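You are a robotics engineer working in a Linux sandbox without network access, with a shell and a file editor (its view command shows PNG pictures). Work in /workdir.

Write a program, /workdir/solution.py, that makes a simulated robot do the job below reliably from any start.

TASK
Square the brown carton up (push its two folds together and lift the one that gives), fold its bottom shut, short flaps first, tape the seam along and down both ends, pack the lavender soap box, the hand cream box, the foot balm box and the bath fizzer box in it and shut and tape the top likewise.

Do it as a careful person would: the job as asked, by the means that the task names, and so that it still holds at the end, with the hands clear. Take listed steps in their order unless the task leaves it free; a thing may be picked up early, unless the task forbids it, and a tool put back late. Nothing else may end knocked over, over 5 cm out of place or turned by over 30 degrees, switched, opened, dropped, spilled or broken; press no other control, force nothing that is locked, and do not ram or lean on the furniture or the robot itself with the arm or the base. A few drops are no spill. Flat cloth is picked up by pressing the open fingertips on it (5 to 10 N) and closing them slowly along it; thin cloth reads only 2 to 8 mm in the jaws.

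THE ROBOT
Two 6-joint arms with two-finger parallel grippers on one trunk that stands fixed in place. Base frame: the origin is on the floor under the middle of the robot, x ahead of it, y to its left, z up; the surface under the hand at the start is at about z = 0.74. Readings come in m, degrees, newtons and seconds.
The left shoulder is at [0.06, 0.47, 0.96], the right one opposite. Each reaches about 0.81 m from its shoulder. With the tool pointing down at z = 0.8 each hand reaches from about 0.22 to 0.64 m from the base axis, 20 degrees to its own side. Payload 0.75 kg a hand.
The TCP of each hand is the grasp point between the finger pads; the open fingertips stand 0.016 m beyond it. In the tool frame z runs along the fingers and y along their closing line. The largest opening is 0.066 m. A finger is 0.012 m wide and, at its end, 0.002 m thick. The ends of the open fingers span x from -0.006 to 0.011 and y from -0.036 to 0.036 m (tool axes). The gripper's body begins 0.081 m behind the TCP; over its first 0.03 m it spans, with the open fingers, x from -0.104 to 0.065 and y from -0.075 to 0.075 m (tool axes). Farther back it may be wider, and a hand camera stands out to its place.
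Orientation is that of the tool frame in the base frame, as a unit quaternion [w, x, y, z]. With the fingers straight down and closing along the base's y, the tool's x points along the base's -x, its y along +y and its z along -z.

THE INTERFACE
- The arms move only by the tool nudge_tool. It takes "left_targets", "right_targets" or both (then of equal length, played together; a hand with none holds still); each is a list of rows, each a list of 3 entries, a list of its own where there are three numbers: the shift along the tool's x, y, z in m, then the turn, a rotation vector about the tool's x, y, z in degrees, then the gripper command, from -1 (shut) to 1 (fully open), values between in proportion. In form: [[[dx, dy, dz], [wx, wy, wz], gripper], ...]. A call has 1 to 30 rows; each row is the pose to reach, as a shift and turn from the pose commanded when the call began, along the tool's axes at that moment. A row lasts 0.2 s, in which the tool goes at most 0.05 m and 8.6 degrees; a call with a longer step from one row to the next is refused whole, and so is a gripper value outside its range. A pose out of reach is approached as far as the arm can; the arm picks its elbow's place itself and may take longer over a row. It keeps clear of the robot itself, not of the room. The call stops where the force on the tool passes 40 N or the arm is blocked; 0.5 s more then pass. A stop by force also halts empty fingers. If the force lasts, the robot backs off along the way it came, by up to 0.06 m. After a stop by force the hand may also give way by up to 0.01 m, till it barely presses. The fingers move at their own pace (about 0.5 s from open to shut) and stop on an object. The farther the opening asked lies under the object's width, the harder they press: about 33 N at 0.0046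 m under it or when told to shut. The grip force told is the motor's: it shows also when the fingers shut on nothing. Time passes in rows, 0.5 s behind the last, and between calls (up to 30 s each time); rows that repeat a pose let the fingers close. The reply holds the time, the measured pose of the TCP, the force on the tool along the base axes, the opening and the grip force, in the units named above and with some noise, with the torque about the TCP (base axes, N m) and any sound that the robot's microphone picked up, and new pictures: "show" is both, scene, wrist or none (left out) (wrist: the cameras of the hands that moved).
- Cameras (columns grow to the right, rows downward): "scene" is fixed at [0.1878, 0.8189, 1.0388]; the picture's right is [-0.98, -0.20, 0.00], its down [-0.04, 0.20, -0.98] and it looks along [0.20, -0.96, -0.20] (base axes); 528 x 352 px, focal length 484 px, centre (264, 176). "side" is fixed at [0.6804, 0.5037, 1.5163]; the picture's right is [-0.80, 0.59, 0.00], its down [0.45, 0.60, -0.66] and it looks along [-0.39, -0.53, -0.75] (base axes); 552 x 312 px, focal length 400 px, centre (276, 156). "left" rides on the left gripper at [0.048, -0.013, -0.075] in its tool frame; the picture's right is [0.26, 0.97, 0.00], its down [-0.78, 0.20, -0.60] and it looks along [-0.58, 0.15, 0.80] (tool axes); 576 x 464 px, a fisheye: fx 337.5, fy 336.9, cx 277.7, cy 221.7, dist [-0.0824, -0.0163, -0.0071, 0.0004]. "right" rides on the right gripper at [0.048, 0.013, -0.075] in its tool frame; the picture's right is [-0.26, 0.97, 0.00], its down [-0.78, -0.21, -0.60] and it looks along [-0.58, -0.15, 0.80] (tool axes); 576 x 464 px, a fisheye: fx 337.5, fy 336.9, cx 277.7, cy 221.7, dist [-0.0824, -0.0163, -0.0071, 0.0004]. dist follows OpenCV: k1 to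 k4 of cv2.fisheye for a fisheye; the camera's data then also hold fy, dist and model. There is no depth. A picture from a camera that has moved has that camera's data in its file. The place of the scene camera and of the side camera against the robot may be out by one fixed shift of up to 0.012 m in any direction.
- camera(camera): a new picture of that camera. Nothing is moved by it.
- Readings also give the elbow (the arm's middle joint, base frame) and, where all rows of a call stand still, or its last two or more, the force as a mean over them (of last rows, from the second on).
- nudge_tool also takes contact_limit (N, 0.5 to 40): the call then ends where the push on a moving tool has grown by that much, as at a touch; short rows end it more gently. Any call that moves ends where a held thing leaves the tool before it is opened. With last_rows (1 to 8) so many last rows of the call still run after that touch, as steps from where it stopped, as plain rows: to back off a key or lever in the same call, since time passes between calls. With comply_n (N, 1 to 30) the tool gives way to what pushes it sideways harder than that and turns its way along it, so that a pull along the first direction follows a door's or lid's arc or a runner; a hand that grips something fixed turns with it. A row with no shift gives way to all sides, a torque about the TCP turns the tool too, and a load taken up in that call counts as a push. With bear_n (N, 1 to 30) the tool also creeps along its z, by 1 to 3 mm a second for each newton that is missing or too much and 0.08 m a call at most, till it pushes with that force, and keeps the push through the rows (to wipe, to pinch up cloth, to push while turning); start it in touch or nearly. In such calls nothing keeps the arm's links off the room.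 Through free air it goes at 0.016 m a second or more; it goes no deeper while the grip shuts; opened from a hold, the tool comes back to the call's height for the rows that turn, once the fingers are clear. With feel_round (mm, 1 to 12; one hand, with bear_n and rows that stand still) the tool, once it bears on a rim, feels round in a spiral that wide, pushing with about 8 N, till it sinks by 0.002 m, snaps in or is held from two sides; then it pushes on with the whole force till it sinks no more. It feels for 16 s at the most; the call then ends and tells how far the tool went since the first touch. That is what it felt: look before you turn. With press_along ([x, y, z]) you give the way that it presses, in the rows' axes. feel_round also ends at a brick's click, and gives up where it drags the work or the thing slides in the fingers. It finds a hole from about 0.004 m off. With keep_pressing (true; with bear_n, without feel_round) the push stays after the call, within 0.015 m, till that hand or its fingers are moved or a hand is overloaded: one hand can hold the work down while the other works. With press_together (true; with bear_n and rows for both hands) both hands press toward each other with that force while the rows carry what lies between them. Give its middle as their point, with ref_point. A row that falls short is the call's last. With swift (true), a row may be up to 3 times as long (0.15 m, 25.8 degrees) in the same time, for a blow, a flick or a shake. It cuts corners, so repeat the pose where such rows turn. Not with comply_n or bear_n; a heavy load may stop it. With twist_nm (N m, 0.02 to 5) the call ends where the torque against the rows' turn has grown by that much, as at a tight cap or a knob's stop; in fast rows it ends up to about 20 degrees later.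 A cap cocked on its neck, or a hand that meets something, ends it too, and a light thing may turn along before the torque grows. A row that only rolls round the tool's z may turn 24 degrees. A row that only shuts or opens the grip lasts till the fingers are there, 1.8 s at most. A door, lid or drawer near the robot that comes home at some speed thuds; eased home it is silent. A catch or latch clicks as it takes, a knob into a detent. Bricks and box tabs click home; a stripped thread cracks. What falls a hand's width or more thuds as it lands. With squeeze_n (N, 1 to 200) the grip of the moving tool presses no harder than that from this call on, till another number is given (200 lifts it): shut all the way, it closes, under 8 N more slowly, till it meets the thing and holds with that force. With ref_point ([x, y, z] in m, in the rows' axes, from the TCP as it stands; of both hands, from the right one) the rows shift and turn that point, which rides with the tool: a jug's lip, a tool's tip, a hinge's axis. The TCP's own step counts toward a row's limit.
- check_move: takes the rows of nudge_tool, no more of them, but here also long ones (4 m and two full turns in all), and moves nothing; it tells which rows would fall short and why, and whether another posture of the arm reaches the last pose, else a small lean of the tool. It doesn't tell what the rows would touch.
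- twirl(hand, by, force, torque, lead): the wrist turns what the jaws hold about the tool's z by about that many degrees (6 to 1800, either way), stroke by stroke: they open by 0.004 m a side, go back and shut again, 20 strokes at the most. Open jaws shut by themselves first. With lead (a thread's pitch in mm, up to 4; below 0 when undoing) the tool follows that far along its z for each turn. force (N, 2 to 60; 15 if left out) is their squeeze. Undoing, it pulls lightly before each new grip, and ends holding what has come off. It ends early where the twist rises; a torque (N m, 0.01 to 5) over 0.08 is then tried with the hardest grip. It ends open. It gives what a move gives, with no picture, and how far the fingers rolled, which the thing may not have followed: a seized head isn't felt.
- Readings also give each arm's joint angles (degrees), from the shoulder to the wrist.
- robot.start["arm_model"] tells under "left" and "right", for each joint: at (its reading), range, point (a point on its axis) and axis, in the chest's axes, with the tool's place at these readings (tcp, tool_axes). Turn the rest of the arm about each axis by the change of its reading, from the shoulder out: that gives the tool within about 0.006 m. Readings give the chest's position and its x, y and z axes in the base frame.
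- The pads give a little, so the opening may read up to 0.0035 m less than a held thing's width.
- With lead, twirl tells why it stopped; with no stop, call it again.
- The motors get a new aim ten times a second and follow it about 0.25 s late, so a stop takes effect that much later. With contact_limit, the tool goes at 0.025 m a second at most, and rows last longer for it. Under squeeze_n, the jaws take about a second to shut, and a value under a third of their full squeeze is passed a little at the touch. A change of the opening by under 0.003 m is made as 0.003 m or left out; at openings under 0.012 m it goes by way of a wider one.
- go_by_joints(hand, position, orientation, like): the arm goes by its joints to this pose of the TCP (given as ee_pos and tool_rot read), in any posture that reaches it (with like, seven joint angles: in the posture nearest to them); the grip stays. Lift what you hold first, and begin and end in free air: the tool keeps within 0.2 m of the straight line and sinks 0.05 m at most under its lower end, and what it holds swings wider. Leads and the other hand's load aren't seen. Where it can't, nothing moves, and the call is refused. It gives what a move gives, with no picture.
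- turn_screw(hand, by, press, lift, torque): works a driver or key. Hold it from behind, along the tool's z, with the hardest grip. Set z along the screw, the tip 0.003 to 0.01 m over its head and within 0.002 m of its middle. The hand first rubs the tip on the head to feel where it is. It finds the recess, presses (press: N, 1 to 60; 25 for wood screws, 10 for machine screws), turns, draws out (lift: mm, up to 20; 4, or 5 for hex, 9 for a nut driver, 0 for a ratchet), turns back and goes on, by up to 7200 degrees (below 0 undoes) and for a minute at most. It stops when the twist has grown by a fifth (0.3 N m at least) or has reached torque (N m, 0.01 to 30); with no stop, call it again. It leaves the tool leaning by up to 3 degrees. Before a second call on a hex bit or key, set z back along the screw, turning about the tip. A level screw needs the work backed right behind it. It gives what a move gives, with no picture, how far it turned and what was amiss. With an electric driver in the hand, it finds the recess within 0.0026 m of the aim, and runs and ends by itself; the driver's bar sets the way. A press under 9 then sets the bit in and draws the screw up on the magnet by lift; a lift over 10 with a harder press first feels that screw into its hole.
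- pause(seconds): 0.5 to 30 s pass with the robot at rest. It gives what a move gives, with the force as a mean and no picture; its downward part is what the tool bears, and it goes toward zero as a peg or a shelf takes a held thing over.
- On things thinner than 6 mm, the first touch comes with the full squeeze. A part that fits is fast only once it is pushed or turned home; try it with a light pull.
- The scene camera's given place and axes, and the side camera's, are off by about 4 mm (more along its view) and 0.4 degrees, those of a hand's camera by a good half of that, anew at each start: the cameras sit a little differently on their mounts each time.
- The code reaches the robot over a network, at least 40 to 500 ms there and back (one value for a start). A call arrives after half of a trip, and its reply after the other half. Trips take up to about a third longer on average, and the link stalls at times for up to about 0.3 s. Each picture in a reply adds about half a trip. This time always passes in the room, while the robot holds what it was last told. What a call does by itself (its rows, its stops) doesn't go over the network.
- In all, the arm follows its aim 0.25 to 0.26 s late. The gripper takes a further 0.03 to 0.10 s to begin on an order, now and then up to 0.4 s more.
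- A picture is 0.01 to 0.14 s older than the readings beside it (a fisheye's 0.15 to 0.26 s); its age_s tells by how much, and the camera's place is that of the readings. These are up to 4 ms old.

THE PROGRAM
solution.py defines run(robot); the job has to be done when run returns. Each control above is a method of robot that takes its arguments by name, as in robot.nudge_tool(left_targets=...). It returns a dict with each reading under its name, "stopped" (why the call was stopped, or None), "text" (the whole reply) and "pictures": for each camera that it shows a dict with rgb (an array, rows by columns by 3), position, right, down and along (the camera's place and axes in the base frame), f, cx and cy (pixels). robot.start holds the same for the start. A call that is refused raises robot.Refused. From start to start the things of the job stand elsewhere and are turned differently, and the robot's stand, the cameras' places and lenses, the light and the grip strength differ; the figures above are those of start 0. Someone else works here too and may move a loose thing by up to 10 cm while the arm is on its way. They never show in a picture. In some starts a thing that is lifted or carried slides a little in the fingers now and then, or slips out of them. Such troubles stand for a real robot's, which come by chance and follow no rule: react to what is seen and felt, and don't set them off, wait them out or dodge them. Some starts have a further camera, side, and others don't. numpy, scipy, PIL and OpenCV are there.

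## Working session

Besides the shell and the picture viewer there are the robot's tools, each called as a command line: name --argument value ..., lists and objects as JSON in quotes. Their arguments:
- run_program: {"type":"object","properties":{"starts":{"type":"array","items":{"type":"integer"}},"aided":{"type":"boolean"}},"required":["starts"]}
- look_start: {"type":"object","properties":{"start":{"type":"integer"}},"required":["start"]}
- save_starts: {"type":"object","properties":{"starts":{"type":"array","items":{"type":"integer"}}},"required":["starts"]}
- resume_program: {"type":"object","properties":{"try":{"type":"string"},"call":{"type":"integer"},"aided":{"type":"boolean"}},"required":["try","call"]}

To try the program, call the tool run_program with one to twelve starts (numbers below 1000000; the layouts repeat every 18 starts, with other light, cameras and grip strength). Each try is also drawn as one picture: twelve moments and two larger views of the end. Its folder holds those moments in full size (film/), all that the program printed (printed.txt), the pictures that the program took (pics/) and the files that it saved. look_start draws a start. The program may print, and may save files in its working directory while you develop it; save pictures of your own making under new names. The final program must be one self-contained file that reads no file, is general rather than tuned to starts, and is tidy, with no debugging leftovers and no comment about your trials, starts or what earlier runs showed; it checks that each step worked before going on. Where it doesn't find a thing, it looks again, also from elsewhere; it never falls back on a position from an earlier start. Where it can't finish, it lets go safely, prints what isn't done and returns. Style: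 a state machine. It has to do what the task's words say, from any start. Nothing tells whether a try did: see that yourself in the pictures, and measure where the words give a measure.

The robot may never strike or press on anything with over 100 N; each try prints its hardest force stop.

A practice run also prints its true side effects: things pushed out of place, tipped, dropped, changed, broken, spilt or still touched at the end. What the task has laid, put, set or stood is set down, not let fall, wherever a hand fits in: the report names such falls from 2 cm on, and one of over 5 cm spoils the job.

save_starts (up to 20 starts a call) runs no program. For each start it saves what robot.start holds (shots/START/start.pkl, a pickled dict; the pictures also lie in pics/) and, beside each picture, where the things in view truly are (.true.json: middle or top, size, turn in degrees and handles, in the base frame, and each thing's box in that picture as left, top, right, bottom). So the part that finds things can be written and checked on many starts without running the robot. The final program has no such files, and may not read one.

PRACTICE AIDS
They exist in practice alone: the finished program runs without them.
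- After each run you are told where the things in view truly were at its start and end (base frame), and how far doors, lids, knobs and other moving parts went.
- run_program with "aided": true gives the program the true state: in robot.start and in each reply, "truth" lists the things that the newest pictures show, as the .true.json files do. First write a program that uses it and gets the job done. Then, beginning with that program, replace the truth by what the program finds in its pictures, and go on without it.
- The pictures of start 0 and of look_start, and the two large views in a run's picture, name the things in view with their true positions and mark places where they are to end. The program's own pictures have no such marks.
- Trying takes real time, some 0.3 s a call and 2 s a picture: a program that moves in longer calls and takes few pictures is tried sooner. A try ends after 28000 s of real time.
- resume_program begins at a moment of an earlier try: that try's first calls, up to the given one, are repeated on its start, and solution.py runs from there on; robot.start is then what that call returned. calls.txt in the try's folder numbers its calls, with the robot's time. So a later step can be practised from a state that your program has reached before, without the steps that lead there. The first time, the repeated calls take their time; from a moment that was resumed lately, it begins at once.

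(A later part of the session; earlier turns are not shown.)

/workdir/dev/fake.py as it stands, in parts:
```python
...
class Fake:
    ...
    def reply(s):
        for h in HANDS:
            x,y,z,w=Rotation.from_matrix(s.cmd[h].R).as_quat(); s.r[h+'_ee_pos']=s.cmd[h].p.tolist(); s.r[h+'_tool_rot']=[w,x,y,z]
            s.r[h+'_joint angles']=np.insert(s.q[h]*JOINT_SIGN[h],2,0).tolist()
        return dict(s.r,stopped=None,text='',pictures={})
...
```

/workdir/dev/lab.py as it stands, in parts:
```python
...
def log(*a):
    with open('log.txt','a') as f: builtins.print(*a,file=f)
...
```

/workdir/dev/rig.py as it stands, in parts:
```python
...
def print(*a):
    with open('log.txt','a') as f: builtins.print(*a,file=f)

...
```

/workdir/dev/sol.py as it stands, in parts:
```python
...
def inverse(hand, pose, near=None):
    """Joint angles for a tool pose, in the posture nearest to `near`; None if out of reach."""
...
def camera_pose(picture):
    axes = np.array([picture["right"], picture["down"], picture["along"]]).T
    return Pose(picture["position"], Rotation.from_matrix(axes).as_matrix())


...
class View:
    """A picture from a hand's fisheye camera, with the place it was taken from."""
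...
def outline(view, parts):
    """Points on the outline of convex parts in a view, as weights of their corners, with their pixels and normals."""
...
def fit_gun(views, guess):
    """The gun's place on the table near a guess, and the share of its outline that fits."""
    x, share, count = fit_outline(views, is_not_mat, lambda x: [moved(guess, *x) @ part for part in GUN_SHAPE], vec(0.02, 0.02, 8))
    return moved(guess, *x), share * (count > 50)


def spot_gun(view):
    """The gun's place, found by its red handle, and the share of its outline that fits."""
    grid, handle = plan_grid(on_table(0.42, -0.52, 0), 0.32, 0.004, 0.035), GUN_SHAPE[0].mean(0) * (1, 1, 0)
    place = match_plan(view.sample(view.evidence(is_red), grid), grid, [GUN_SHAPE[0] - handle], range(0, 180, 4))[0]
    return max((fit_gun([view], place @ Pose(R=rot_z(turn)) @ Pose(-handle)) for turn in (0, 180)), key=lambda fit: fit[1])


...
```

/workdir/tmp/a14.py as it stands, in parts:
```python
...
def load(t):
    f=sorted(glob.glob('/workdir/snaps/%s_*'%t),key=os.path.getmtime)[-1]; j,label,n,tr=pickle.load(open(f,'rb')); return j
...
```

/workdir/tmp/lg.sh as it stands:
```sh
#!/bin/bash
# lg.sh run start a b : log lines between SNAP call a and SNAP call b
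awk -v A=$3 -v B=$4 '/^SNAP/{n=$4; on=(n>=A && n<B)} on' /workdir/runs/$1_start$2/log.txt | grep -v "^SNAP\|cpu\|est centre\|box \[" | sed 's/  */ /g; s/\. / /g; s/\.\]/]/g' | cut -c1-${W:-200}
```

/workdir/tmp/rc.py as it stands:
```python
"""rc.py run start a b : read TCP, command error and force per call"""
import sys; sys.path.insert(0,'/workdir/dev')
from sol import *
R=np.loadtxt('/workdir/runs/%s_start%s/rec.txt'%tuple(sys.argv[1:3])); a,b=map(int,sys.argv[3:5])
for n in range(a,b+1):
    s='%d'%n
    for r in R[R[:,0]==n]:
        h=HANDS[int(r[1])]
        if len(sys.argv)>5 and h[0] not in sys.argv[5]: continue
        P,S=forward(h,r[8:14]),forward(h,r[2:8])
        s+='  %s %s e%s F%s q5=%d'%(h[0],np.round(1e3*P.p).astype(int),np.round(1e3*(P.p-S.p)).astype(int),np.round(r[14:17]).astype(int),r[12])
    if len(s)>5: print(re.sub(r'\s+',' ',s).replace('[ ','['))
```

```bash
cd /workdir && bash tmp/lg.sh 099 41 314 445 | cut -c1-210 | head -70; sed -n 76,294p src/65_gun.py
```

```text
>> fetch gun
 fit#321 [ 0.418 -0.091 0.911] yaw 80.1 skew 0.5 [ 91 102 91 59] share 0.19 n 485 moved [21 6]
 fit#327 [ 0.376 -0.173 0.911] yaw 170.4 skew 3.8 [ 66 106 90 90] share 0.53 n 408 moved [-21 -77]
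 hold 18.6 w 21.7
>> tape
 hold 18.2 w 21.7
#347 [-130 3 -34 12 0 0 0 0] err [ 1 -2 7] w 21.7 G32 F [-8 -3 -3] TRUE [-131 2 -41] rot [ 0.9 -0.8] th 1.6
#349 [-130 3 -34 12 0 0 0 0] err [ 1 -1 4] w 21.7 G33 F [-6 -4 -5] TRUE [-130 4 -37] rot [ 0.2 -0.8] th 1.0
#351 [-104 3 -34 12 5 0 0 0] err [-22 12 5] w 21.7 G32 F [-8 -5 -4] TRUE [-115 -0 -37] rot [ 0.3 -0.8] th 1.3
#353 [-104 3 -34 12 5 0 0 0] err [ 2 -15 1] w 21.7 G32 F [-1 -1 -8] TRUE [-136 27 -35] rot [ 0.4 -0.8] th -0.9
#355 [-104 3 -34 12 5 0 0 0] err [-13 7 -2] w 21.7 G33 F [ 1 0 -3] TRUE [-123 4 -30] rot [ 0.8 -0.6] th 1.5
#357 [-104 3 -34 12 5 0 0 0] err [-7 -3 -1] w 21.7 G32 F [ 2 1 -6] TRUE [-127 16 -32] rot [ 0.5 -1.3] th 0.2
#359 [-101 3 -23 15 5 0 0 0] err [-5 -2 0] w 21.7 G33 F [-8 -3 -3] TRUE [-126 15 -22] rot [ 0.5 -1.1] th 0.6
#361 [-99 3 -13 20 5 0 0 0] err [-4 -1 -1] w 21.7 G32 F [-6 -4 -3] TRUE [-127 13 -12] rot [ 0.5 -0.7] th 0.5
#363 [-97 3 -4 26 5 0 0 0] err [-2 -1 0] w 21.7 G33 F [-6 -3 -3] TRUE [-127 13 -3] rot [ 0.4 -0.6] th 0.4
#365 [-130 3 0 26 0 0 0 0] err [ 18 -16 -6] w 21.7 G32 F [ 6 2 -6] TRUE [-178 33 6] rot [ 0.1 -0.8] th -1.8
#367 [-130 -6 -34 12 0 0 0 0] err [ 13 -15 -4] w 21.7 G33 F [ 6 2 -6] TRUE [-173 21 -29] rot [ 0.4 -1.2] th -0.8
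#369 [-130 -6 -34 12 0 0 0 0] err [ 6 -4 -4] w 21.7 G33 F [ 3 2 -3] TRUE [-167 10 -29] rot [ 0.2 -1.1] th -0.2
#371 [-130 -6 -34 12 0 0 0 0] err [ 3 -2 -1] w 21.7 G33 F [ 1 2 -3] TRUE [-166 9 -32] rot [ 0.1 -0.7] th -0.2
#373 [-104 -6 -34 12 5 0 0 0] err [-18 10 4] w 21.7 G33 F [-7 -4 -4] TRUE [-120 -6 -37] rot [ 0.2 -0.8] th 0.8
#375 [-104 -6 -34 12 5 0 0 0] err [ 0 -10 1] w 21.7 G32 F [-4 -2 -5] TRUE [-135 12 -34] rot [ 0.8 -0.9] th -0.3
#377 [-104 -6 -34 12 5 0 0 0] err [-12 6 -3] w 21.7 G33 F [-3 -1 -3] TRUE [-124 -3 -30] rot [ 0.3 -0.9] th 0.8
#379 [-104 -6 -34 12 5 0 0 0] err [-6 -1 -2] w 21.7 G32 F [-1 -1 -3] TRUE [-130 3 -31] rot [ 0.9 -0.8] th 0.9
#381 [-101 -6 -23 15 5 0 0 0] err [-6 -2 2] w 21.7 G33 F [-8 -3 -4] TRUE [-127 7 -25] rot [ 0.1 -1 ] th -0.0
#383 [-99 -6 -13 20 5 0 0 0] err [-4 -1 2] w 21.7 G33 F [-6 -4 -3] TRUE [-127 4 -15] rot [ 0.5 -1 ] th 0.5
#385 [-97 -6 -4 26 5 0 0 0] err [-3 -1 1] w 21.7 G33 F [-7 -4 -2] TRUE [-125 4 -5] rot [ 0.4 -1.2] th 0.4
#387 [-130 -6 0 26 0 0 0 0] err [ 17 -16 -4] w 21.7 G32 F [ 5 2 -6] TRUE [-178 21 5] rot [ 0.9 -0.8] th -1.2
#389 [-130 12 -34 12 0 0 0 0] err [ 14 -15 -3] w 21.7 G32 F [ 7 2 -7] TRUE [-174 40 -31] rot [ 0.5 -0.6] th -1.3
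#391 [-130 12 -34 12 0 0 0 0] err [ 2 -5 0] w 21.7 G33 F [ 5 2 -6] TRUE [-163 27 -33] rot [ 0.6 -1 ] th -0.2
#393 [-130 12 -34 12 0 0 0 0] err [ 2 -3 -1] w 21.7 G32 F [ 5 2 -6] TRUE [-160 27 -33] rot [ 0.3 -1.6] th -0.3
#395 [-104 12 -34 12 5 0 0 0] err [-15 10 3] w 21.7 G32 F [-7 -3 -3] TRUE [-120 12 -36] rot [-0.1 -0.9] th 0.8
#397 [-104 12 -34 12 5 0 0 0] err [-2 -8 2] w 21.7 G33 F [-5 -1 -5] TRUE [-133 29 -35] rot [ 0.5 -0.7] th -0.3
#399 [-104 12 -34 12 5 0 0 0] err [-9 4 -1] w 21.7 G32 F [-6 -3 -3] TRUE [-125 17 -31] rot [ 0.5 -1.1] th 0.8
#401 [-101 12 -23 15 5 0 0 0] err [-9 4 -1] w 21.7 G32 F [-7 -3 -3] TRUE [-122 17 -21] rot [ 0.3 -0.9] th 1.1
#403 [-99 12 -13 20 5 0 0 0] err [-6 2 -1] w 21.7 G33 F [-7 -3 -3] TRUE [-123 18 -11] rot [ 0.6 -1.1] th 1.0
#405 [-97 12 -4 26 5 0 0 0] err [-5 3 -1] w 21.7 G33 F [-6 -3 -3] TRUE [-122 17 -2] rot [ 0.7 -1 ] th 1.0
#407 [-130 12 0 26 0 0 0 0] err [ 14 -11 -7] w 21.7 G33 F [ 7 3 -6] TRUE [-173 36 6] rot [ 0.2 -1.2] th -1.3
 TROUBLE no tape comes off the roll on the far end ['step', 'tape', 'climb']
#407 t=817.4 l e[ -2.6 3.7 -15.8] 1.6° F[-0.9 -0.3 -0.2] w65.5 r e[ -0.7 -0.9 -16.9] 2.7° F[-7 -1.9 -5.7] w21.7
>> failed: no tape comes off the roll on the far end
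 box#410 [ 0.346 -0.162 0.861] yaw -6.6 up [ 0.002 -0.003 -1 ] rms 1.4 bbf=2 btf=0 bw=92 fbf=39 lbf=100 ltf=0 lw=87 rbf=103 rtf=0 rw=87
>> draw back
#413 [-130 12 6 26 0 0 0 0] err [-4 1 4] w 21.7 G33 F [ 4 1 -4] TRUE [-156 22 2] rot [ 4.3 -1.1] th 0.4
#415 [-130 12 40 26 0 0 0 0] err [-4 -1 9] w 21.7 G33 F [-1 -2 -7] TRUE [-156 26 31] rot [ 3.9 -1.2] th 1.0
 ! 422 stopped in row 11 (right hand): the force on the tool changed by as much as was asked; the commanded pose now lies on the row's line, as far along as the tool got
 box#427 [ 0.346 -0.162 0.861] yaw -6.6 up [ 0.002 -0.003 -1 ] rms 1.4 bbf=2 btf=0 bw=92 fbf=39 lbf=100 ltf=0 lw=87 rbf=103 rtf=0 rw=87
>> look again
 fit#437 [ 0.342 -0.167 0.911] yaw 174.0 skew 4.6 [ 64 108 91 90] share 0.54 n 387 moved [-35 6]
 fit#437 [ 0.341 -0.167 0.911] yaw 174.4 skew 5.0 [-75 17 -71 -28] share 0.31 n 295 moved [-35 6]
 fit#437 [ 0.342 -0.167 0.911] yaw 173.8 skew 4.5 [17 10 3 0] share 0.61 n 305 moved [-34 7]
 fit#437 [ 0.341 -0.166 0.911] yaw 174.9 skew 5.3 [-45 90 2 80] share 0.26 n 322 moved [-35 7]
 fit#437 [ 0.341 -0.167 0.911] yaw 174.2 skew 4.6 [17 91 0 80] share 0.70 n 323 moved [-35 6]
 fit#437 [ 0.342 -0.167 0.911] yaw 174.0 skew 4.5 [ 41 101 40 90] share 0.76 n 311 moved [-34 6]
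 fit#437 [ 0.341 -0.167 0.911] yaw 174.0 skew 4.5 [ 64 100 91 90] share 0.49 n 386 moved [-35 6]
 box#440 [ 0.345 -0.162 0.861] yaw -6.7 up [ 0 0 -1] rms 1.4 bbf=2 btf=0 bw=92 fbf=39 ftf=1 lbf=100 ltf=0 lw=87 rbf=103 rtf=0 rw=87
 tray true [0.443, 0.263, 0.746] 39.0 est-true [-2 -4 -6]
>> fold long flaps
 fit#447 [ 0.341 -0.168 0.911] yaw 174.7 skew 3.7 [ 42 101 1 90] share 0.50 n 333 moved [-0 -1]
 fit#453 [ 0.342 -0.166 0.911] yaw 173.7 skew 3.7 [ 41 104 56 90] share 0.66 n 316 moved [1 1]
 TROUBLE the long flaps do not go down ['step', 'fold_long_flaps', 'expect']
#460 t=907.4 l e[ -1.2 -14.7 49.7] 8.5° F[ 2.2 -8 29.2] w66.0 r e[ 1 10.2 7 ] 2.0° F[ 6.6 8.1 13.4] w0.0
>> failed: the long flaps do not go down
 box#463 [ 0.347 -0.151 0.861] yaw -6.6 up [ 0 0.004 -1 ] rms 1.4 bbf=20 btf=8 bw=92 fbf=90 ftf=1 lbf=94 ltf=0 lw=87 rbf=103 rtf=0 rw=87


class Stroke:
    """Leads the gun's roller along the seam through stations (x, y, z, lean, push along x, push along z)."""

    def __init__(self, rig, rim, hold, station):
        self.rig, self.arm, self.rim, self.hold = rig, rig.right, rim, hold
        self.station, self.aim = np.array(station, float), np.r_[station, 0, 0]
        self.side, self.droop, self.bank, self.extra = 0.0, 0.0, 0.0, np.zeros(3)
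        self.weak = np.interp(self.arm.reply["right_gripper_force"], (22, 30), (1, 0))
        self.q = self.arm.solve(gun_hand(rim, *station[:4]), self.arm.q)
        self.width, self.joined, rig.heard = self.arm.width, False, ""

    def seat(self, droop):
        """The tool's pose in the gun's frame, and the roller in the tool's, where the gun has drooped by so many degrees."""
        hold = self.hold @ Pose(R=rot_z(-droop))
        return hold, hold.inv() @ ROLLER

    def posture(self, aim):
        """Joint angles that put the roller in place and, near a straight wrist, give up a little of the gun's bearing."""
        hold, roller = self.seat(aim[6])
        wanted, last = gun_hand(self.rim, *aim[:4], aim[7], hold), self.q

        def misfit(q):
            tool = self.arm.place(q)
            return np.r_[(tool @ roller - wanted @ roller) / 0.0003, to_rotvec(wanted.R.T @ tool.R) / 3,
                         (q - last) / vec(30, 30, 30, 2.5, 30, 30)]

        self.q = least_squares(misfit, last).x
        return self.loaded(aim)

    def loaded(self, aim):
        """The present posture, overdriven for the gun's weight and push."""
        hold, roller = self.seat(aim[6])
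        push = self.rim.R @ (vec(aim[4], 0, aim[5]) + self.extra)
        return self.q + self.arm.give(self.q, vec(0, 0, GUN_WEIGHT), hold.inv() @ GUN_MIDDLE) + self.arm.give(self.q, push, roller)

    def take_aim(self, station):
        """Make a station the present one. Returns the aim before it."""
        last, self.station = self.aim, np.array(station, float)
        self.aim = np.r_[self.station + (0, self.side, 0, 0, 0, 0), self.droop, self.bank]
        self.aim[3] = allowed_lean(self.rim, *self.aim[:4], self.bank)
        return last

    def follow(self, track):
        before = len(self.rig.heard)
        stopped = self.rig.play({"right": [(q, SHUT) for q in track + track[-1:]]})
        for sound in re.findall("rip|snap", self.rig.heard[before:]):
            self.joined = sound == "rip"
        expect(not stopped, f"the tape gun was stopped: {stopped}")
        expect(self.arm.has_grip(), "the tape gun has slipped out of the fingers")
        self.width = min(self.width, self.arm.width)

    def run(self, *stations, speed=0.02):
        """Go through stations in one move."""
        track = []
        for station in stations:
            last = self.take_aim(station)
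            step = np.abs(self.aim - last)
            count = max(np.linalg.norm(step[:3]) / speed / ROW_TIME, step[3] / 12 / ROW_TIME, step[4:].max() / 2, 1)
            track += [self.posture(aim) for aim in np.linspace(last, self.aim, 1 + int(np.ceil(count)))[1:]]
        self.follow(track)

    def lean_over(self, station):
        """Lean the gun far forward. The wrist passes through straight, so it goes by its joints; the arm keeps the roller in place."""
        last, track = self.take_aim(station), []
        hold, roller = self.seat(self.droop)
        goal = self.arm.solve(gun_hand(self.rim, *self.aim[:4], self.bank, hold), np.r_[self.q[:3], 70, -60, 60])
        expect(goal is not None, "the near end of the seam is out of reach")
        for aim, q in zip(np.linspace(last, self.aim, 40)[1:], np.linspace(self.q, goal, 40)[1:]):
            fit = least_squares(lambda x: self.arm.place(np.r_[x, q[3:]]) @ roller - self.rim @ aim[:3], self.q[:3], gtol=1e-12)
            self.q = np.r_[fit.x, q[3:]]
            track.append(self.loaded(aim))
        self.follow(track)

    def error(self):
        """From where the roller would be in an unyielding grip to where it is aimed, in the rim's frame."""
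        return self.aim[:3] - self.rim.inv() @ (self.arm.pose @ self.seat(self.aim[6])[1])

    def twist(self):
        """How far the handle forces the jaws apart, which it does from about 2 N across the gun."""
        return self.arm.width - self.width

    def trail(self):
        """With the gun upright in free air: how far the roller trails by the twist that has stayed."""
        return np.interp(self.twist(), (0.0001, 0.0003, 0.001), (0.007 * self.weak, 0.012, 0.018))

    def hears(self, sound):
        """Whether there was this sound since it was last asked for. Tape rips as it is laid, and snaps where it is cut."""
        heard, self.rig.heard = sound in self.rig.heard, self.rig.heard.replace(sound, "")
        return heard

    def correct(self, within=0.004):
        """Push against whatever holds the roller off its aim, along the axes on which it does not press."""
        free = vec(abs(self.station[4]) < 3, 1, self.station[5] == 0)
        self.extra *= free
        for _ in range(4):
            error = self.error() * free
            if np.abs(error).max() < within:
                return
            stiffness = self.rim.R.T @ self.arm.stiffness(self.seat(self.aim[6])[1]) @ self.rim.R
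            self.extra = np.clip(self.extra + 0.7 * (stiffness @ error) * free, -10, 10)
            self.run(self.station)

    def press(self, *stations):
        """Go through stations till tape comes off the roll. Returns whether it did."""
        self.hears("rip")
        for station in stations:
            self.run(station)
            self.correct()
            if self.hears("rip"):
                return True
        return False

    def lay(self, part, *stations):
        """Like press, but if no tape comes, go back and try a little to either side."""
        back, middle = self.station, self.side
        for side in (0, -0.009, 0.009):
            if side:
                self.side = middle + side
                self.run(back)
            if self.press(*stations):
                return
        raise Trouble(f"no tape comes off the roll on {part}")

    def expect_whole(self, part):
        expect(not self.hears("snap"), f"the tape has broken on {part}")

    def climb(self, y):
        """Up the far wall, leaning more and more, so that the gun's weight helps to press the roller on."""
        for side in (0, -0.009, 0.009):
            self.side = side
            self.run((-0.13, y, -0.034, 12, 0, 0))
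            self.correct()
            self.hears("rip")
            for x, z, lean in ((-0.104, -0.034, 12), (-0.101, -0.023, 15), (-0.099, -0.013, 20), (-0.097, -0.004, 26)):
                self.run((x, y, z + 0.003 * self.weak, lean, 5, 0))
                self.correct(0.005)
            if self.hears("rip"):
                self.hears("snap")
                self.run((-0.092, y, 0.009, 22, 5, 0), (-0.096, y - 0.003, 0.024, 6, 3, 0))
                return
            self.run((-0.13, y, 0, 26, 0, 0))
        raise Trouble("no tape comes off the roll on the far end")

    def roll(self, y, *xs):
        """Along the top, bearing on it at the height where it is felt to be."""
        for x in xs:
            height = np.clip(self.aim[2] - self.error()[2], SEAM - 0.008, SEAM + 0.012)
            self.lay("the seam", (x, y, height, TOP_LEAN, 1, -7))
            expect(self.twist() < 0.002, "the roller has caught on something")

    def feel_top(self):
        """Set the roller down lightly, and from now on take heights from where it comes to rest."""
        x, y, _, lean = self.station[:4]
        self.run((x, y, SEAM, lean, 0, -5))
        self.rim = self.rim.shifted(0, 0, np.clip(-self.error()[2], -0.012, 0.012))

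    def feel_edge(self, y, skew):
        """Roll on till the roller drops over the near edge, and from now on take places from that edge and its wall."""
        for x in np.arange(0.104, 0.15, 0.007):
            self.run((x, y, SEAM - 0.004, EDGE_LEAN, 0, -3))
            if x > 0.11 and self.error()[2] > 0.003:
                edge = vec(BODY[0], 0, 0)
                shift = np.clip(x - self.error()[0] - 0.117, -0.004, 0.025)
                self.rim = self.rim @ Pose(edge + (shift, 0, 0), rot_z(-skew)) @ Pose(-edge)
                self.aim[0] -= shift
                return
        raise Trouble("the roller does not come to the near edge")

    def descend(self, y):
        """Down the near wall. The gun droops as it is pressed on, so that is done bit by bit while the wrist makes up for it."""
        top = -0.008 + 0.007 * self.weak
        self.run((0.124, y, self.station[2], EDGE_LEAN, 0, 0))
        self.bank = WALL_BANK
        for x, side in ((0.113, 0), (0.109, 0.009), (0.105, -0.009), (0.1, 0)):
            self.side, rips = side, []
            self.run((0.122, y, top, WALL_LEAN, 0, 0))
            self.correct()
            self.hears("rip")
            for off, z, push in ((0.004, 0, -2.5), (0.001, -0.006, -4), (0, -0.016, -5), (0, WALL_END + 0.008, -5)):
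                self.run((x + off, y, top + z, WALL_LEAN, push, 0))
                expect(self.error()[0] < 0.016, "the roller is not on the near wall")
                self.droop = np.interp(self.twist(), (0.0002, 0.0006, 0.005), (0, 5, 19))
                if self.hears("snap"):
                    break
                rips.append(self.hears("rip"))
            if any(rips[0 if self.droop > 5 else 2:]):
                return
            self.run((0.124, y, self.station[2], WALL_LEAN, 0, 0))
        raise Trouble("no tape comes off the roll on the near end")

    def cut(self):
        """Tip the gun back till its blade has cut the tape."""
        (x, y, z), self.bank = self.station[:3], 0
        for push in (-3, -6):
            for k, lean in enumerate((60, 45, 35, 25, 18)):
                if not self.joined:
                    return
                self.run((x + 0.002 * k + 0.001, y, z, lean, push, 0))
                self.correct(0.006)
        expect(not self.joined, "the blade does not cut the tape")

    def leave(self):
        """Take the roller off the wall that it is on, and up."""
        x, y, z, lean = self.station[:4]
        x = np.copysign(0.13, x) if z < 0 else x
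        self.extra[:] = 0
        self.run((x, y, self.aim[2] + 0.006, lean, 0, 0))
        self.run((x, y, 0.04, max(lean, 40) if x > 0.1 else lean, 0, 0), speed=0.06)


def taping_plan(rim):
    """The stroke in two runs, since the wrist passes through straight as the gun leans forward."""
    upright = [(-0.15, 0, -0.02, 9), (-0.1, 0, -0.034, 11)] + [(x, 0, SEAM, TOP_LEAN) for x in (-0.09, 0, 0.09)]
    leaning = [(x, -0.01, z, allowed_lean(rim, x, -0.01, z, lean, bank), bank)
               for x, z, lean, bank in ((0.094, SEAM, EDGE_LEAN, 0), (0.11, WALL_END, WALL_LEAN, WALL_BANK))]
    return [("right", np.vstack([hand_points(HANDLE_WIDTH), GUN_LOAD]), [gun_hand(rim, *station) for station in run])
            for run in (upright, leaning)]
```

```bash
cd /workdir && bash tmp/lg.sh 099 41 257 330 | cut -c1-210 | head -30; python3 tmp/rc.py 099 41 296 320 | cut -c1-170; grep -n "box#3[01]" runs/099_start41/log.txt | cut -c1-160
```

```text
>> fold short flaps
 ! 266 stopped in row 4 (left hand): the held thing left the tool; the commanded pose is now the measured one
 box#273 [ 0.391 -0.103 0.861] yaw -74.3 up [ 0.002 -0.003 -1 ] rms 1.5 bbf=1 btf=0 bw=92 fbf=0 lbf=107 ltf=0 lw=87 rbf=108 rtf=0 rw=87
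>> fold long flaps
 fit#284 [ 0.388 -0.106 0.911] yaw 106.3 skew 2.1 [ 0 91 3 90] share 0.75 n 313 moved [ 3 -3]
 fit#301 [ 0.397 -0.096 0.911] yaw 165.1 skew 0.9 [ 4 102 -1 90] share 0.76 n 359 moved [ 2 -4]
 box#313 [ 0.377 -0.169 0.861] yaw -10.1 up [ 0 0 -1] rms 1.3 bbf=2 btf=0 bw=92 fbf=39 ftf=1 lbf=101 ltf=0 lw=87 rbf=103 rtf=0 rw=87
>> fetch gun
 fit#321 [ 0.418 -0.091 0.911] yaw 80.1 skew 0.5 [ 91 102 91 59] share 0.19 n 485 moved [21 6]
 fit#327 [ 0.376 -0.173 0.911] yaw 170.4 skew 3.8 [ 66 106 90 90] share 0.53 n 408 moved [-21 -77]
 hold 18.6 w 21.7
296 l [324 26 1013] e[29 -396 -48] F[-4 5 -1] q5=69 r [391 -163 1001] e[-3 -1 -6] F[-5 -4 -2] q5=98
297 l [325 25 1013] e[-3 4 -9] F[-5 5 0] q5=68 r [391 -163 1001] e[-3 -1 -6] F[-6 -4 -1] q5=98
299 l [325 25 1014] e[-2 4 -9] F[-3 4 -1] q5=68 r [367 -133 1042] e[-27 30 34] F[0 0 -2] q5=98
300 l [325 25 1013] e[-2 4 -9] F[-4 5 -1] q5=68 r [367 -132 1042] e[1 0 -18] F[0 1 -4] q5=98
302 l [365 28 1011] e[37 7 -11] F[0 0 2] q5=62 r [367 -132 1044] e[1 0 -16] F[1 1 -2] q5=98
303 l [365 28 1011] e[0 1 -4] F[0 0 2] q5=62 r [367 -132 1045] e[1 0 -16] F[4 2 0] q5=98
304 l [365 29 1010] e[-1 1 -6] F[0 0 2] q5=62 r [353 -193 1023] e[-13 -60 -37] F[4 2 0] q5=75
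305 l [364 25 967] e[-1 -3 -49] F[1 0 3] q5=56 r [355 -189 980] e[3 3 -54] F[1 0 2] q5=69
306 l [363 24 968] e[0 1 -2] F[3 -1 -2] q5=56 r [355 -188 981] e[0 -1 0] F[3 2 0] q5=69
307 l [363 24 974] e[1 2 -16] F[2 -2 -3] q5=56 r [354 -187 984] e[-1 -2 -7] F[4 1 -3] q5=68
308 l [340 -44 907] e[-22 -65 -90] F[1 -1 2] q5=51 r [363 -124 930] e[8 61 -66] F[2 3 7] q5=61
309 l [335 -62 888] e[-7 -18 -24] F[1 -2 2] q5=26 r [365 -128 928] e[0 1 -1] F[1 1 6] q5=61
310 l [335 -62 887] e[0 2 -5] F[0 1 2] q5=26 r [356 -162 996] e[-10 -33 67] F[5 3 -1] q5=69
314 l [334 -62 886] e[0 3 -6] F[-1 0 1] q5=26 r [355 -162 996] e[1 1 -11] F[4 3 -1] q5=69
315 l [334 -62 886] e[-1 3 -6] F[0 0 1] q5=26 r [355 -162 996] e[0 1 -11] F[4 3 -1] q5=69
316 l [334 -62 885] e[-1 3 -7] F[0 0 1] q5=26 r [392 -212 1002] e[38 -49 -6] F[-5 -3 -1] q5=78
317 l [334 -62 885] e[-1 3 -7] F[0 1 2] q5=26 r [392 -212 1002] e[-2 -3 -7] F[-6 -4 -3] q5=78
319 l [334 -61 884] e[-1 3 -8] F[0 1 1] q5=26 r [276 -165 991] e[-118 44 -17] F[0 0 3] q5=69
320 l [334 -61 884] e[-1 3 -8] F[0 0 2] q5=26 r [277 -165 990] e[0 -1 -2] F[0 -1 2] q5=69
80:   box#313 [ 0.377 -0.169  0.861] yaw -10.1 up [ 0.  0. -1.] rms 1.3 bbf=2 btf=0 bw=92 fbf=39 ftf=1 lbf=101 ltf=0 lw=87 rbf=103 rtf=0 rw=87
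```

View /workdir/runs/099_start41/film.png

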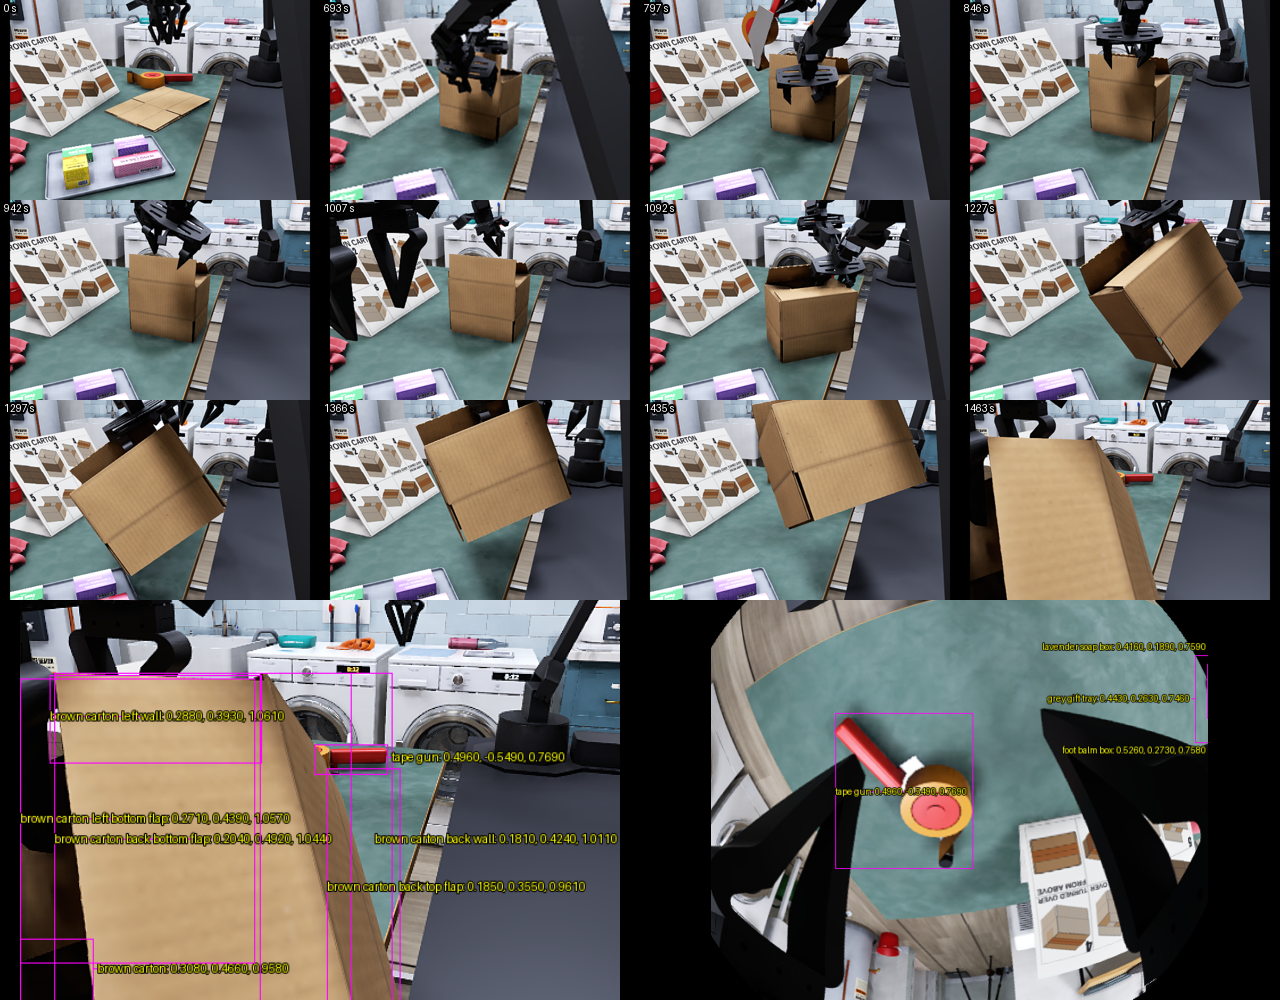

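```bash
cd /workdir && bash tmp/lg.sh 099 32 237 336 | cut -c1-200 | grep -v "^#3[0-2]" | head -20; python3 tmp/rc.py 099 32 266 268 l;  python3 tmp/rc.py 099 32 328 333 l; bash tmp/lg.sh 099 35 791 860 | cut -c1-200 | head -20; ls runs/099_start35/pics | grep -E "^(8[6-9][0-9]|9[0-9][0-9])_right.png" | tr '\n' ' '; grep -n "def viewing_postures" -A32 src/50_views.py | cut -d- -f2-; sed -n 100,148p src/25_space.py
```

```text
>> fold long flaps
 fit#245 [ 0.382 -0.101 0.911] yaw 106.3 skew 3.2 [ 1 94 3 94] share 0.91 n 469 moved [-0 -3]
 fit#258 [ 0.414 -0.156 0.911] yaw 173.1 skew 3.2 [ 3 97 2 94] share 0.83 n 548 moved [-1 -1]
 box#270 [ 0.415 -0.164 0.861] yaw -13.9 up [-0.002 0.001 -1 ] rms 1.3 bbf=90 btf=-1 bw=92 fbf=90 ftf=4 lbf=97 ltf=0 lw=87 rbf=97 rw=87
>> fetch gun
 fit#278 [ 0.413 -0.165 0.911] yaw 166.6 skew 2.3 [ 91 97 91 100] share 0.83 n 358 moved [ -1 -10]
 hold 14.2 w 21.6
>> tape
 hold 13.0 w 21.6
#299 [-130 3 -34 12 0 0 0 0] err [ 0 2 -1] w 21.6 G24 F [-9 -4 -2] TRUE [-127 -1 -37] rot [ 0.8 -0.7] th 1.8
 ! 300 heard: rip
 ! 304 heard: rip
 ! 306 heard: rip
 ! 312 heard: rip
 ! 316 heard: rip
 ! 324 heard: rip
 ! 326 heard: rip
 ! 328 heard: rip
 ! 330 heard: rip
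#331 [-10 -5 21 1 1 -7 0 0] err [ 2 -2 0] w 21.8 G25 F [-6 -3 5] TRUE [-11 -5 14] rot [0.7 0.2] th 1.5
266 l [366 -139 927] e[8 -27 25] F[-4 9 19] q5=41
267 l [365 -140 927] e[8 -8 46] F[-3 8 18] q5=41
328 l [365 -141 927] e[8 -9 46] F[0 2 20] q5=41
330 l [365 -141 927] e[8 -9 46] F[0 1 21] q5=41
332 l [365 -141 1008] e[8 -9 127] F[-4 9 -3] q5=55
>> check gun
 TROUBLE the tape gun does not show ['step', 'check_gun', 'take_gun', 'find_gun']
#819 t=1445.2 l e[ 3 -1.1 -11.9] 1.0° F[-0.4 0.1 0 ] w66.0 r e[-1.1 1.1 -7.9] 0.9° F[-6.4 1.6 1.3] w66.0
>> failed: the tape gun does not show
 box#822 [ 0.371 -0.113 0.792] yaw 163.2 up [ 0 -0.001 1 ] rms 1.2 btf=90 bw=92 ftf=90 ltf=90 lw=87 rtf=92 rw=87
>> draw back
 box#830 [ 0.371 -0.113 0.792] yaw 163.2 up [ 0 -0.001 1 ] rms 1.2 btf=90 bw=92 ftf=90 ltf=90 lw=87 rtf=92 rw=87
>> look again
 fit#837 [ 0.372 -0.112 0.845] yaw 162.6 skew -3.4 [ 91 113 89 87] share 0.75 n 409 moved [-1 0]
 fit#837 [ 0.373 -0.112 0.845] yaw 162.3 skew -3.8 [-51 -31 -94 1] share 0.32 n 315 moved [-0 0]
 fit#837 [ 0.373 -0.112 0.845] yaw 162.5 skew -3.7 [ 0 -31 1 2] share 0.32 n 352 moved [-0 -0]
 fit#837 [ 0.372 -0.112 0.845] yaw 162.4 skew -3.0 [-58 86 -38 78] share 0.55 n 356 moved [-1 -0]
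 fit#837 [ 0.372 -0.112 0.845] yaw 162.5 skew -3.1 [-0 85 1 69] share 0.51 n 381 moved [-1 -0]
 fit#837 [ 0.372 -0.112 0.845] yaw 162.7 skew -3.5 [52 86 44 90] share 0.62 n 399 moved [-0 -0]
 fit#837 [ 0.372 -0.112 0.845] yaw 162.6 skew -3.3 [91 85 89 87] share 0.76 n 419 moved [-1 0]
 box#840 [ 0.371 -0.113 0.792] yaw 163.2 up [ 0 -0.001 1 ] rms 1.2 btf=90 bw=92 ftf=90 ltf=90 lw=87 rtf=92 rw=87
 tray true [0.376, 0.273, 0.746] 160.0 est-true [ 9 6 -6]
>> clear carton
 box#844 [ 0.371 -0.113 0.792] yaw 163.2 up [ 0 -0.001 1 ] rms 1.2 btf=90 bw=92 ftf=90 ltf=90 lw=87 rtf=92 rw=87
>> check gun
862_right.png 880_right.png 891_right.png 894_right.png 13:def viewing_postures(space, points, distances, count, share=0.62):
    """Postures, drawn at random, from which a hand's camera sees at least a share of these points."""
    arm, lens, found = space.arm, space.arm.lens, []
    middle = (points.min(0) + points.max(0)) / 2
    for _ in range(9000):
        R = aim(RANDOM.uniform(-180, 180), RANDOM.uniform(0, 80), RANDOM.uniform(-180, 180))
        sight = R @ lens.mount.R @ unit(vec(RANDOM.uniform(-0.1, 0.1), RANDOM.uniform(-0.3, 0.05), 1))
        pose = placed(lens.mount.p, R, middle - sight * RANDOM.uniform(*distances))
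        q = arm.solve(pose) if sight[2] < -0.6 else None
        if q is None or q[2] < 35 or not 20 < q[4] < 112 or abs(q[3]) > 85:
            continue
        if lens.shows(lens.project(points, pose @ lens.mount)).mean() >= share and space.room(q) > 0.03:
            found.append(q)
            if len(found) == count:
                break
    return found


def telling_tour(space, postures, count):
    """Those of the postures that tell most about the arm's errors, in an order that can be travelled."""
    arm = space.arm

    def slopes(q):
        exact = true_camera(arm.hand, q, arm.lens.mount, np.zeros(15))
        off = [true_camera(arm.hand, q, arm.lens.mount, e) @ exact.inv() for e in 0.01 * np.diag(ERROR_SPREAD)]
        middle = exact @ vec(0, 0, 0.27)
        return 100 * np.array([np.r_[(o @ middle - middle) / 0.0008, to_rotvec(o.R) / 0.2] for o in off])

    gains = [s @ s.T for s in map(slopes, postures)]
    known, last, tour = np.eye(15), arm.q, []
    for _ in range(count):
        worth = [np.linalg.slogdet(known + g)[1] - np.abs(q - last).max() / 300 for g, q in zip(gains, postures)]
        best = next((i for i in np.argsort(worth)[::-1] if not tour or space.passable(last, postures[i], (0, 0))), None)
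            drawn = arm.place(q) @ Pose((0, 0, -back))
            return [arm.solve(drawn, q), arm.solve(drawn.shifted(0, 0, height), q)]

        exits = ((0, 0), (0, 0.05), (0.03, 0), (0, 0.12), (0.03, 0.08), (0, 0.2))
        outs, ins = ([leaving(q, *exit) for exit in exits] for q in (start, goal))
        ways = [a + b[::-1] for a in outs for b in ins]
        for shares in [(0.5,)] * 200 + [(0.3, 0.7), (0.9,), (0.1,)] * 200:
            detour = [start + t * (goal - start) + RANDOM.normal(0, 22, 6) - (0, 20, 0, 0, 0, 0) for t in shares]
            ways.append(outs[RANDOM.integers(6)] + detour + ins[RANDOM.integers(6)][::-1])
        for way in ways:
            if any(q is None for q in way):
                continue
            stops = [start] + [q for q, before in zip(way + [goal], [start] + way) if np.abs(q - before).max() > 0.2]
            margins = [min(0.025, self.room(q) - 0.003) for q in stops]
            if min(margins) >= min(margins[0], margins[-1], 0.012) and all(
                    self.passable(*stops[i:i + 2], margins[i:i + 2]) for i in range(len(stops) - 1)):
                return stops[1:] or [goal]
        return None


def comfort(track):
    """How well postures keep off the joints' stops, a stretched elbow and a straight or whirling wrist: under 0 is too near."""
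    if any(q is None or q[4] * track[0][4] < 0 for q in track):
        return -1.0
    whirl = np.abs(np.diff(track, axis=0)).max(initial=0)
    return min((80 - whirl) / 20, *(min((joint_margin(q) - 6) / 6, (q[2] - STRETCHED_ELBOW - 8) / 16, (abs(q[4]) - 9) / 8) for q in track))


def best_track(arm, poses, least=0.0):
    """The joint angles through a row of poses in the better of the wrist's two postures; None if neither will do."""
    q, tracks = arm.solve(poses[0]), []
    if q is None:
        return None
    for near in sorted((q, np.r_[q[:3], wrap(q[3] + 180), -q[4], wrap(q[5] + 180)]), key=lambda q: abs(q[3])):
        track = []
        for pose in poses:
            near = arm.solve(pose, near)
            if near is None:
                return None
            track.append(near)
        if comfort(track) >= least:
            tracks.append(track)
    return max(tracks, key=lambda track: min(comfort(track), 1) - np.abs(track)[:, 3].max() / 90, default=None)


def by_distance(places, origin):
    return sorted(places, key=lambda place: np.linalg.norm(place.p - origin.p) + 0.002 * abs(wrap(place.yaw - origin.yaw)))
```

```bash
cd /workdir && cat > tmp/pv.py <<'E'
"""views from a run's pics"""
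import sys,re,json,copy; sys.path.insert(0,'/workdir/tmp')
from a14 import *
def snapshot(d,state,k=-1):
    m=re.findall(r'SNAP %s call (\d+) t ([\d.]+)'%state,open('/workdir/runs/%s/log.txt'%d).read())[k]; return load(m[1])
def view(j,d,name):
    p=json.load(open('/workdir/runs/%s/pics/%s.json'%(d,name))); p['rgb']=np.array(Image.open('/workdir/runs/%s/pics/%s.png'%(d,name)).convert('RGB'))
    a=copy.copy(j.arms[name.split('_')[1]]); tool=camera_pose(p)@a.lens.mount.inv()
    q=inverse(a.hand,tool,vec(0,20,70,0,70,0))
    a.read_pose=lambda:tool; a.read_joints=lambda:q; a.reply=dict(a.reply); a.reply[a.hand+'_width']=OPEN
    return View(p,a)
def drawn(v,parts):
    im=np.ascontiguousarray(v.rgb).copy()
    for p in outline(v,parts)[1]: cv2.circle(im,(int(p[0]),int(p[1])),1,(0,0,255),-1)
    return im
E
ls runs/099_start35/pics | grep -E "right.png" | tail -16 | tr '\n' ' '; cat > tmp/a36.py <<'E'
import sys; sys.path.insert(0,'/workdir/tmp')
from pv import *
d='099_start35'; j=snapshot(d,'check_gun',0); print(j.gun.p,j.gun.yaw,j.gun_home.p,j.gun_home.yaw)
N=[f[:-4] for f in sorted(os.listdir('/workdir/runs/%s/pics'%d),key=lambda s:int(s.split('_')[0])) if f.endswith('right.png')][-13:]
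ims=[]
for n in N[:8]:
    v=view(j,d,n); pl,sh=spot_gun(v); p2,s2=fit_gun([v],j.gun_home); print(n,pl.p,round(pl.yaw),'%.2f'%sh,'from home',p2.p,round(p2.yaw),'%.2f'%s2)
    ims.append(cv2.resize(drawn(v,[pl@p for p in GUN_SHAPE]),None,fx=.7,fy=.7))
Image.fromarray(np.vstack([np.hstack(ims[:4]),np.hstack(ims[4:8])])).save('/tmp/m.png')
E
python3 tmp/a36.py
```

```text
728_right.png 812_right.png 816_right.png 826_right.png 837_right.png 840_right.png 844_right.png 847_right.png 850_right.png 853_right.png 856_right.png 859_right.png 862_right.png 880_right.png 891_right.png 894_right.png [ 0.435 -0.522  0.74 ] 11.455973470193372 [ 0.435 -0.522  0.74 ] 11.455973470193372
826_right [ 0.62  -0.326  0.74 ] -50 0.15 from home [ 0.435 -0.522  0.74 ] 11 0.00
837_right [ 0.496 -0.519  0.74 ] 150 0.59 from home [ 0.429 -0.524  0.74 ] 12 0.77
840_right [ 0.418 -0.555  0.74 ] 26 0.19 from home [ 0.428 -0.524  0.74 ] 12 0.64
844_right [ 0.159 -0.246  0.74 ] 113 0.22 from home [ 0.428 -0.523  0.74 ] 12 0.78
847_right [ 0.429 -0.523  0.74 ] 12 0.75 from home [ 0.429 -0.523  0.74 ] 12 0.75
850_right [ 0.495 -0.52   0.74 ] 147 0.31 from home [ 0.429 -0.523  0.74 ] 12 0.57
853_right [ 0.496 -0.518  0.74 ] 151 0.38 from home [ 0.429 -0.523  0.74 ] 12 0.65
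856_right [ 0.373 -0.172  0.74 ] 120 0.16 from home [ 0.429 -0.524  0.74 ] 12 0.51
```

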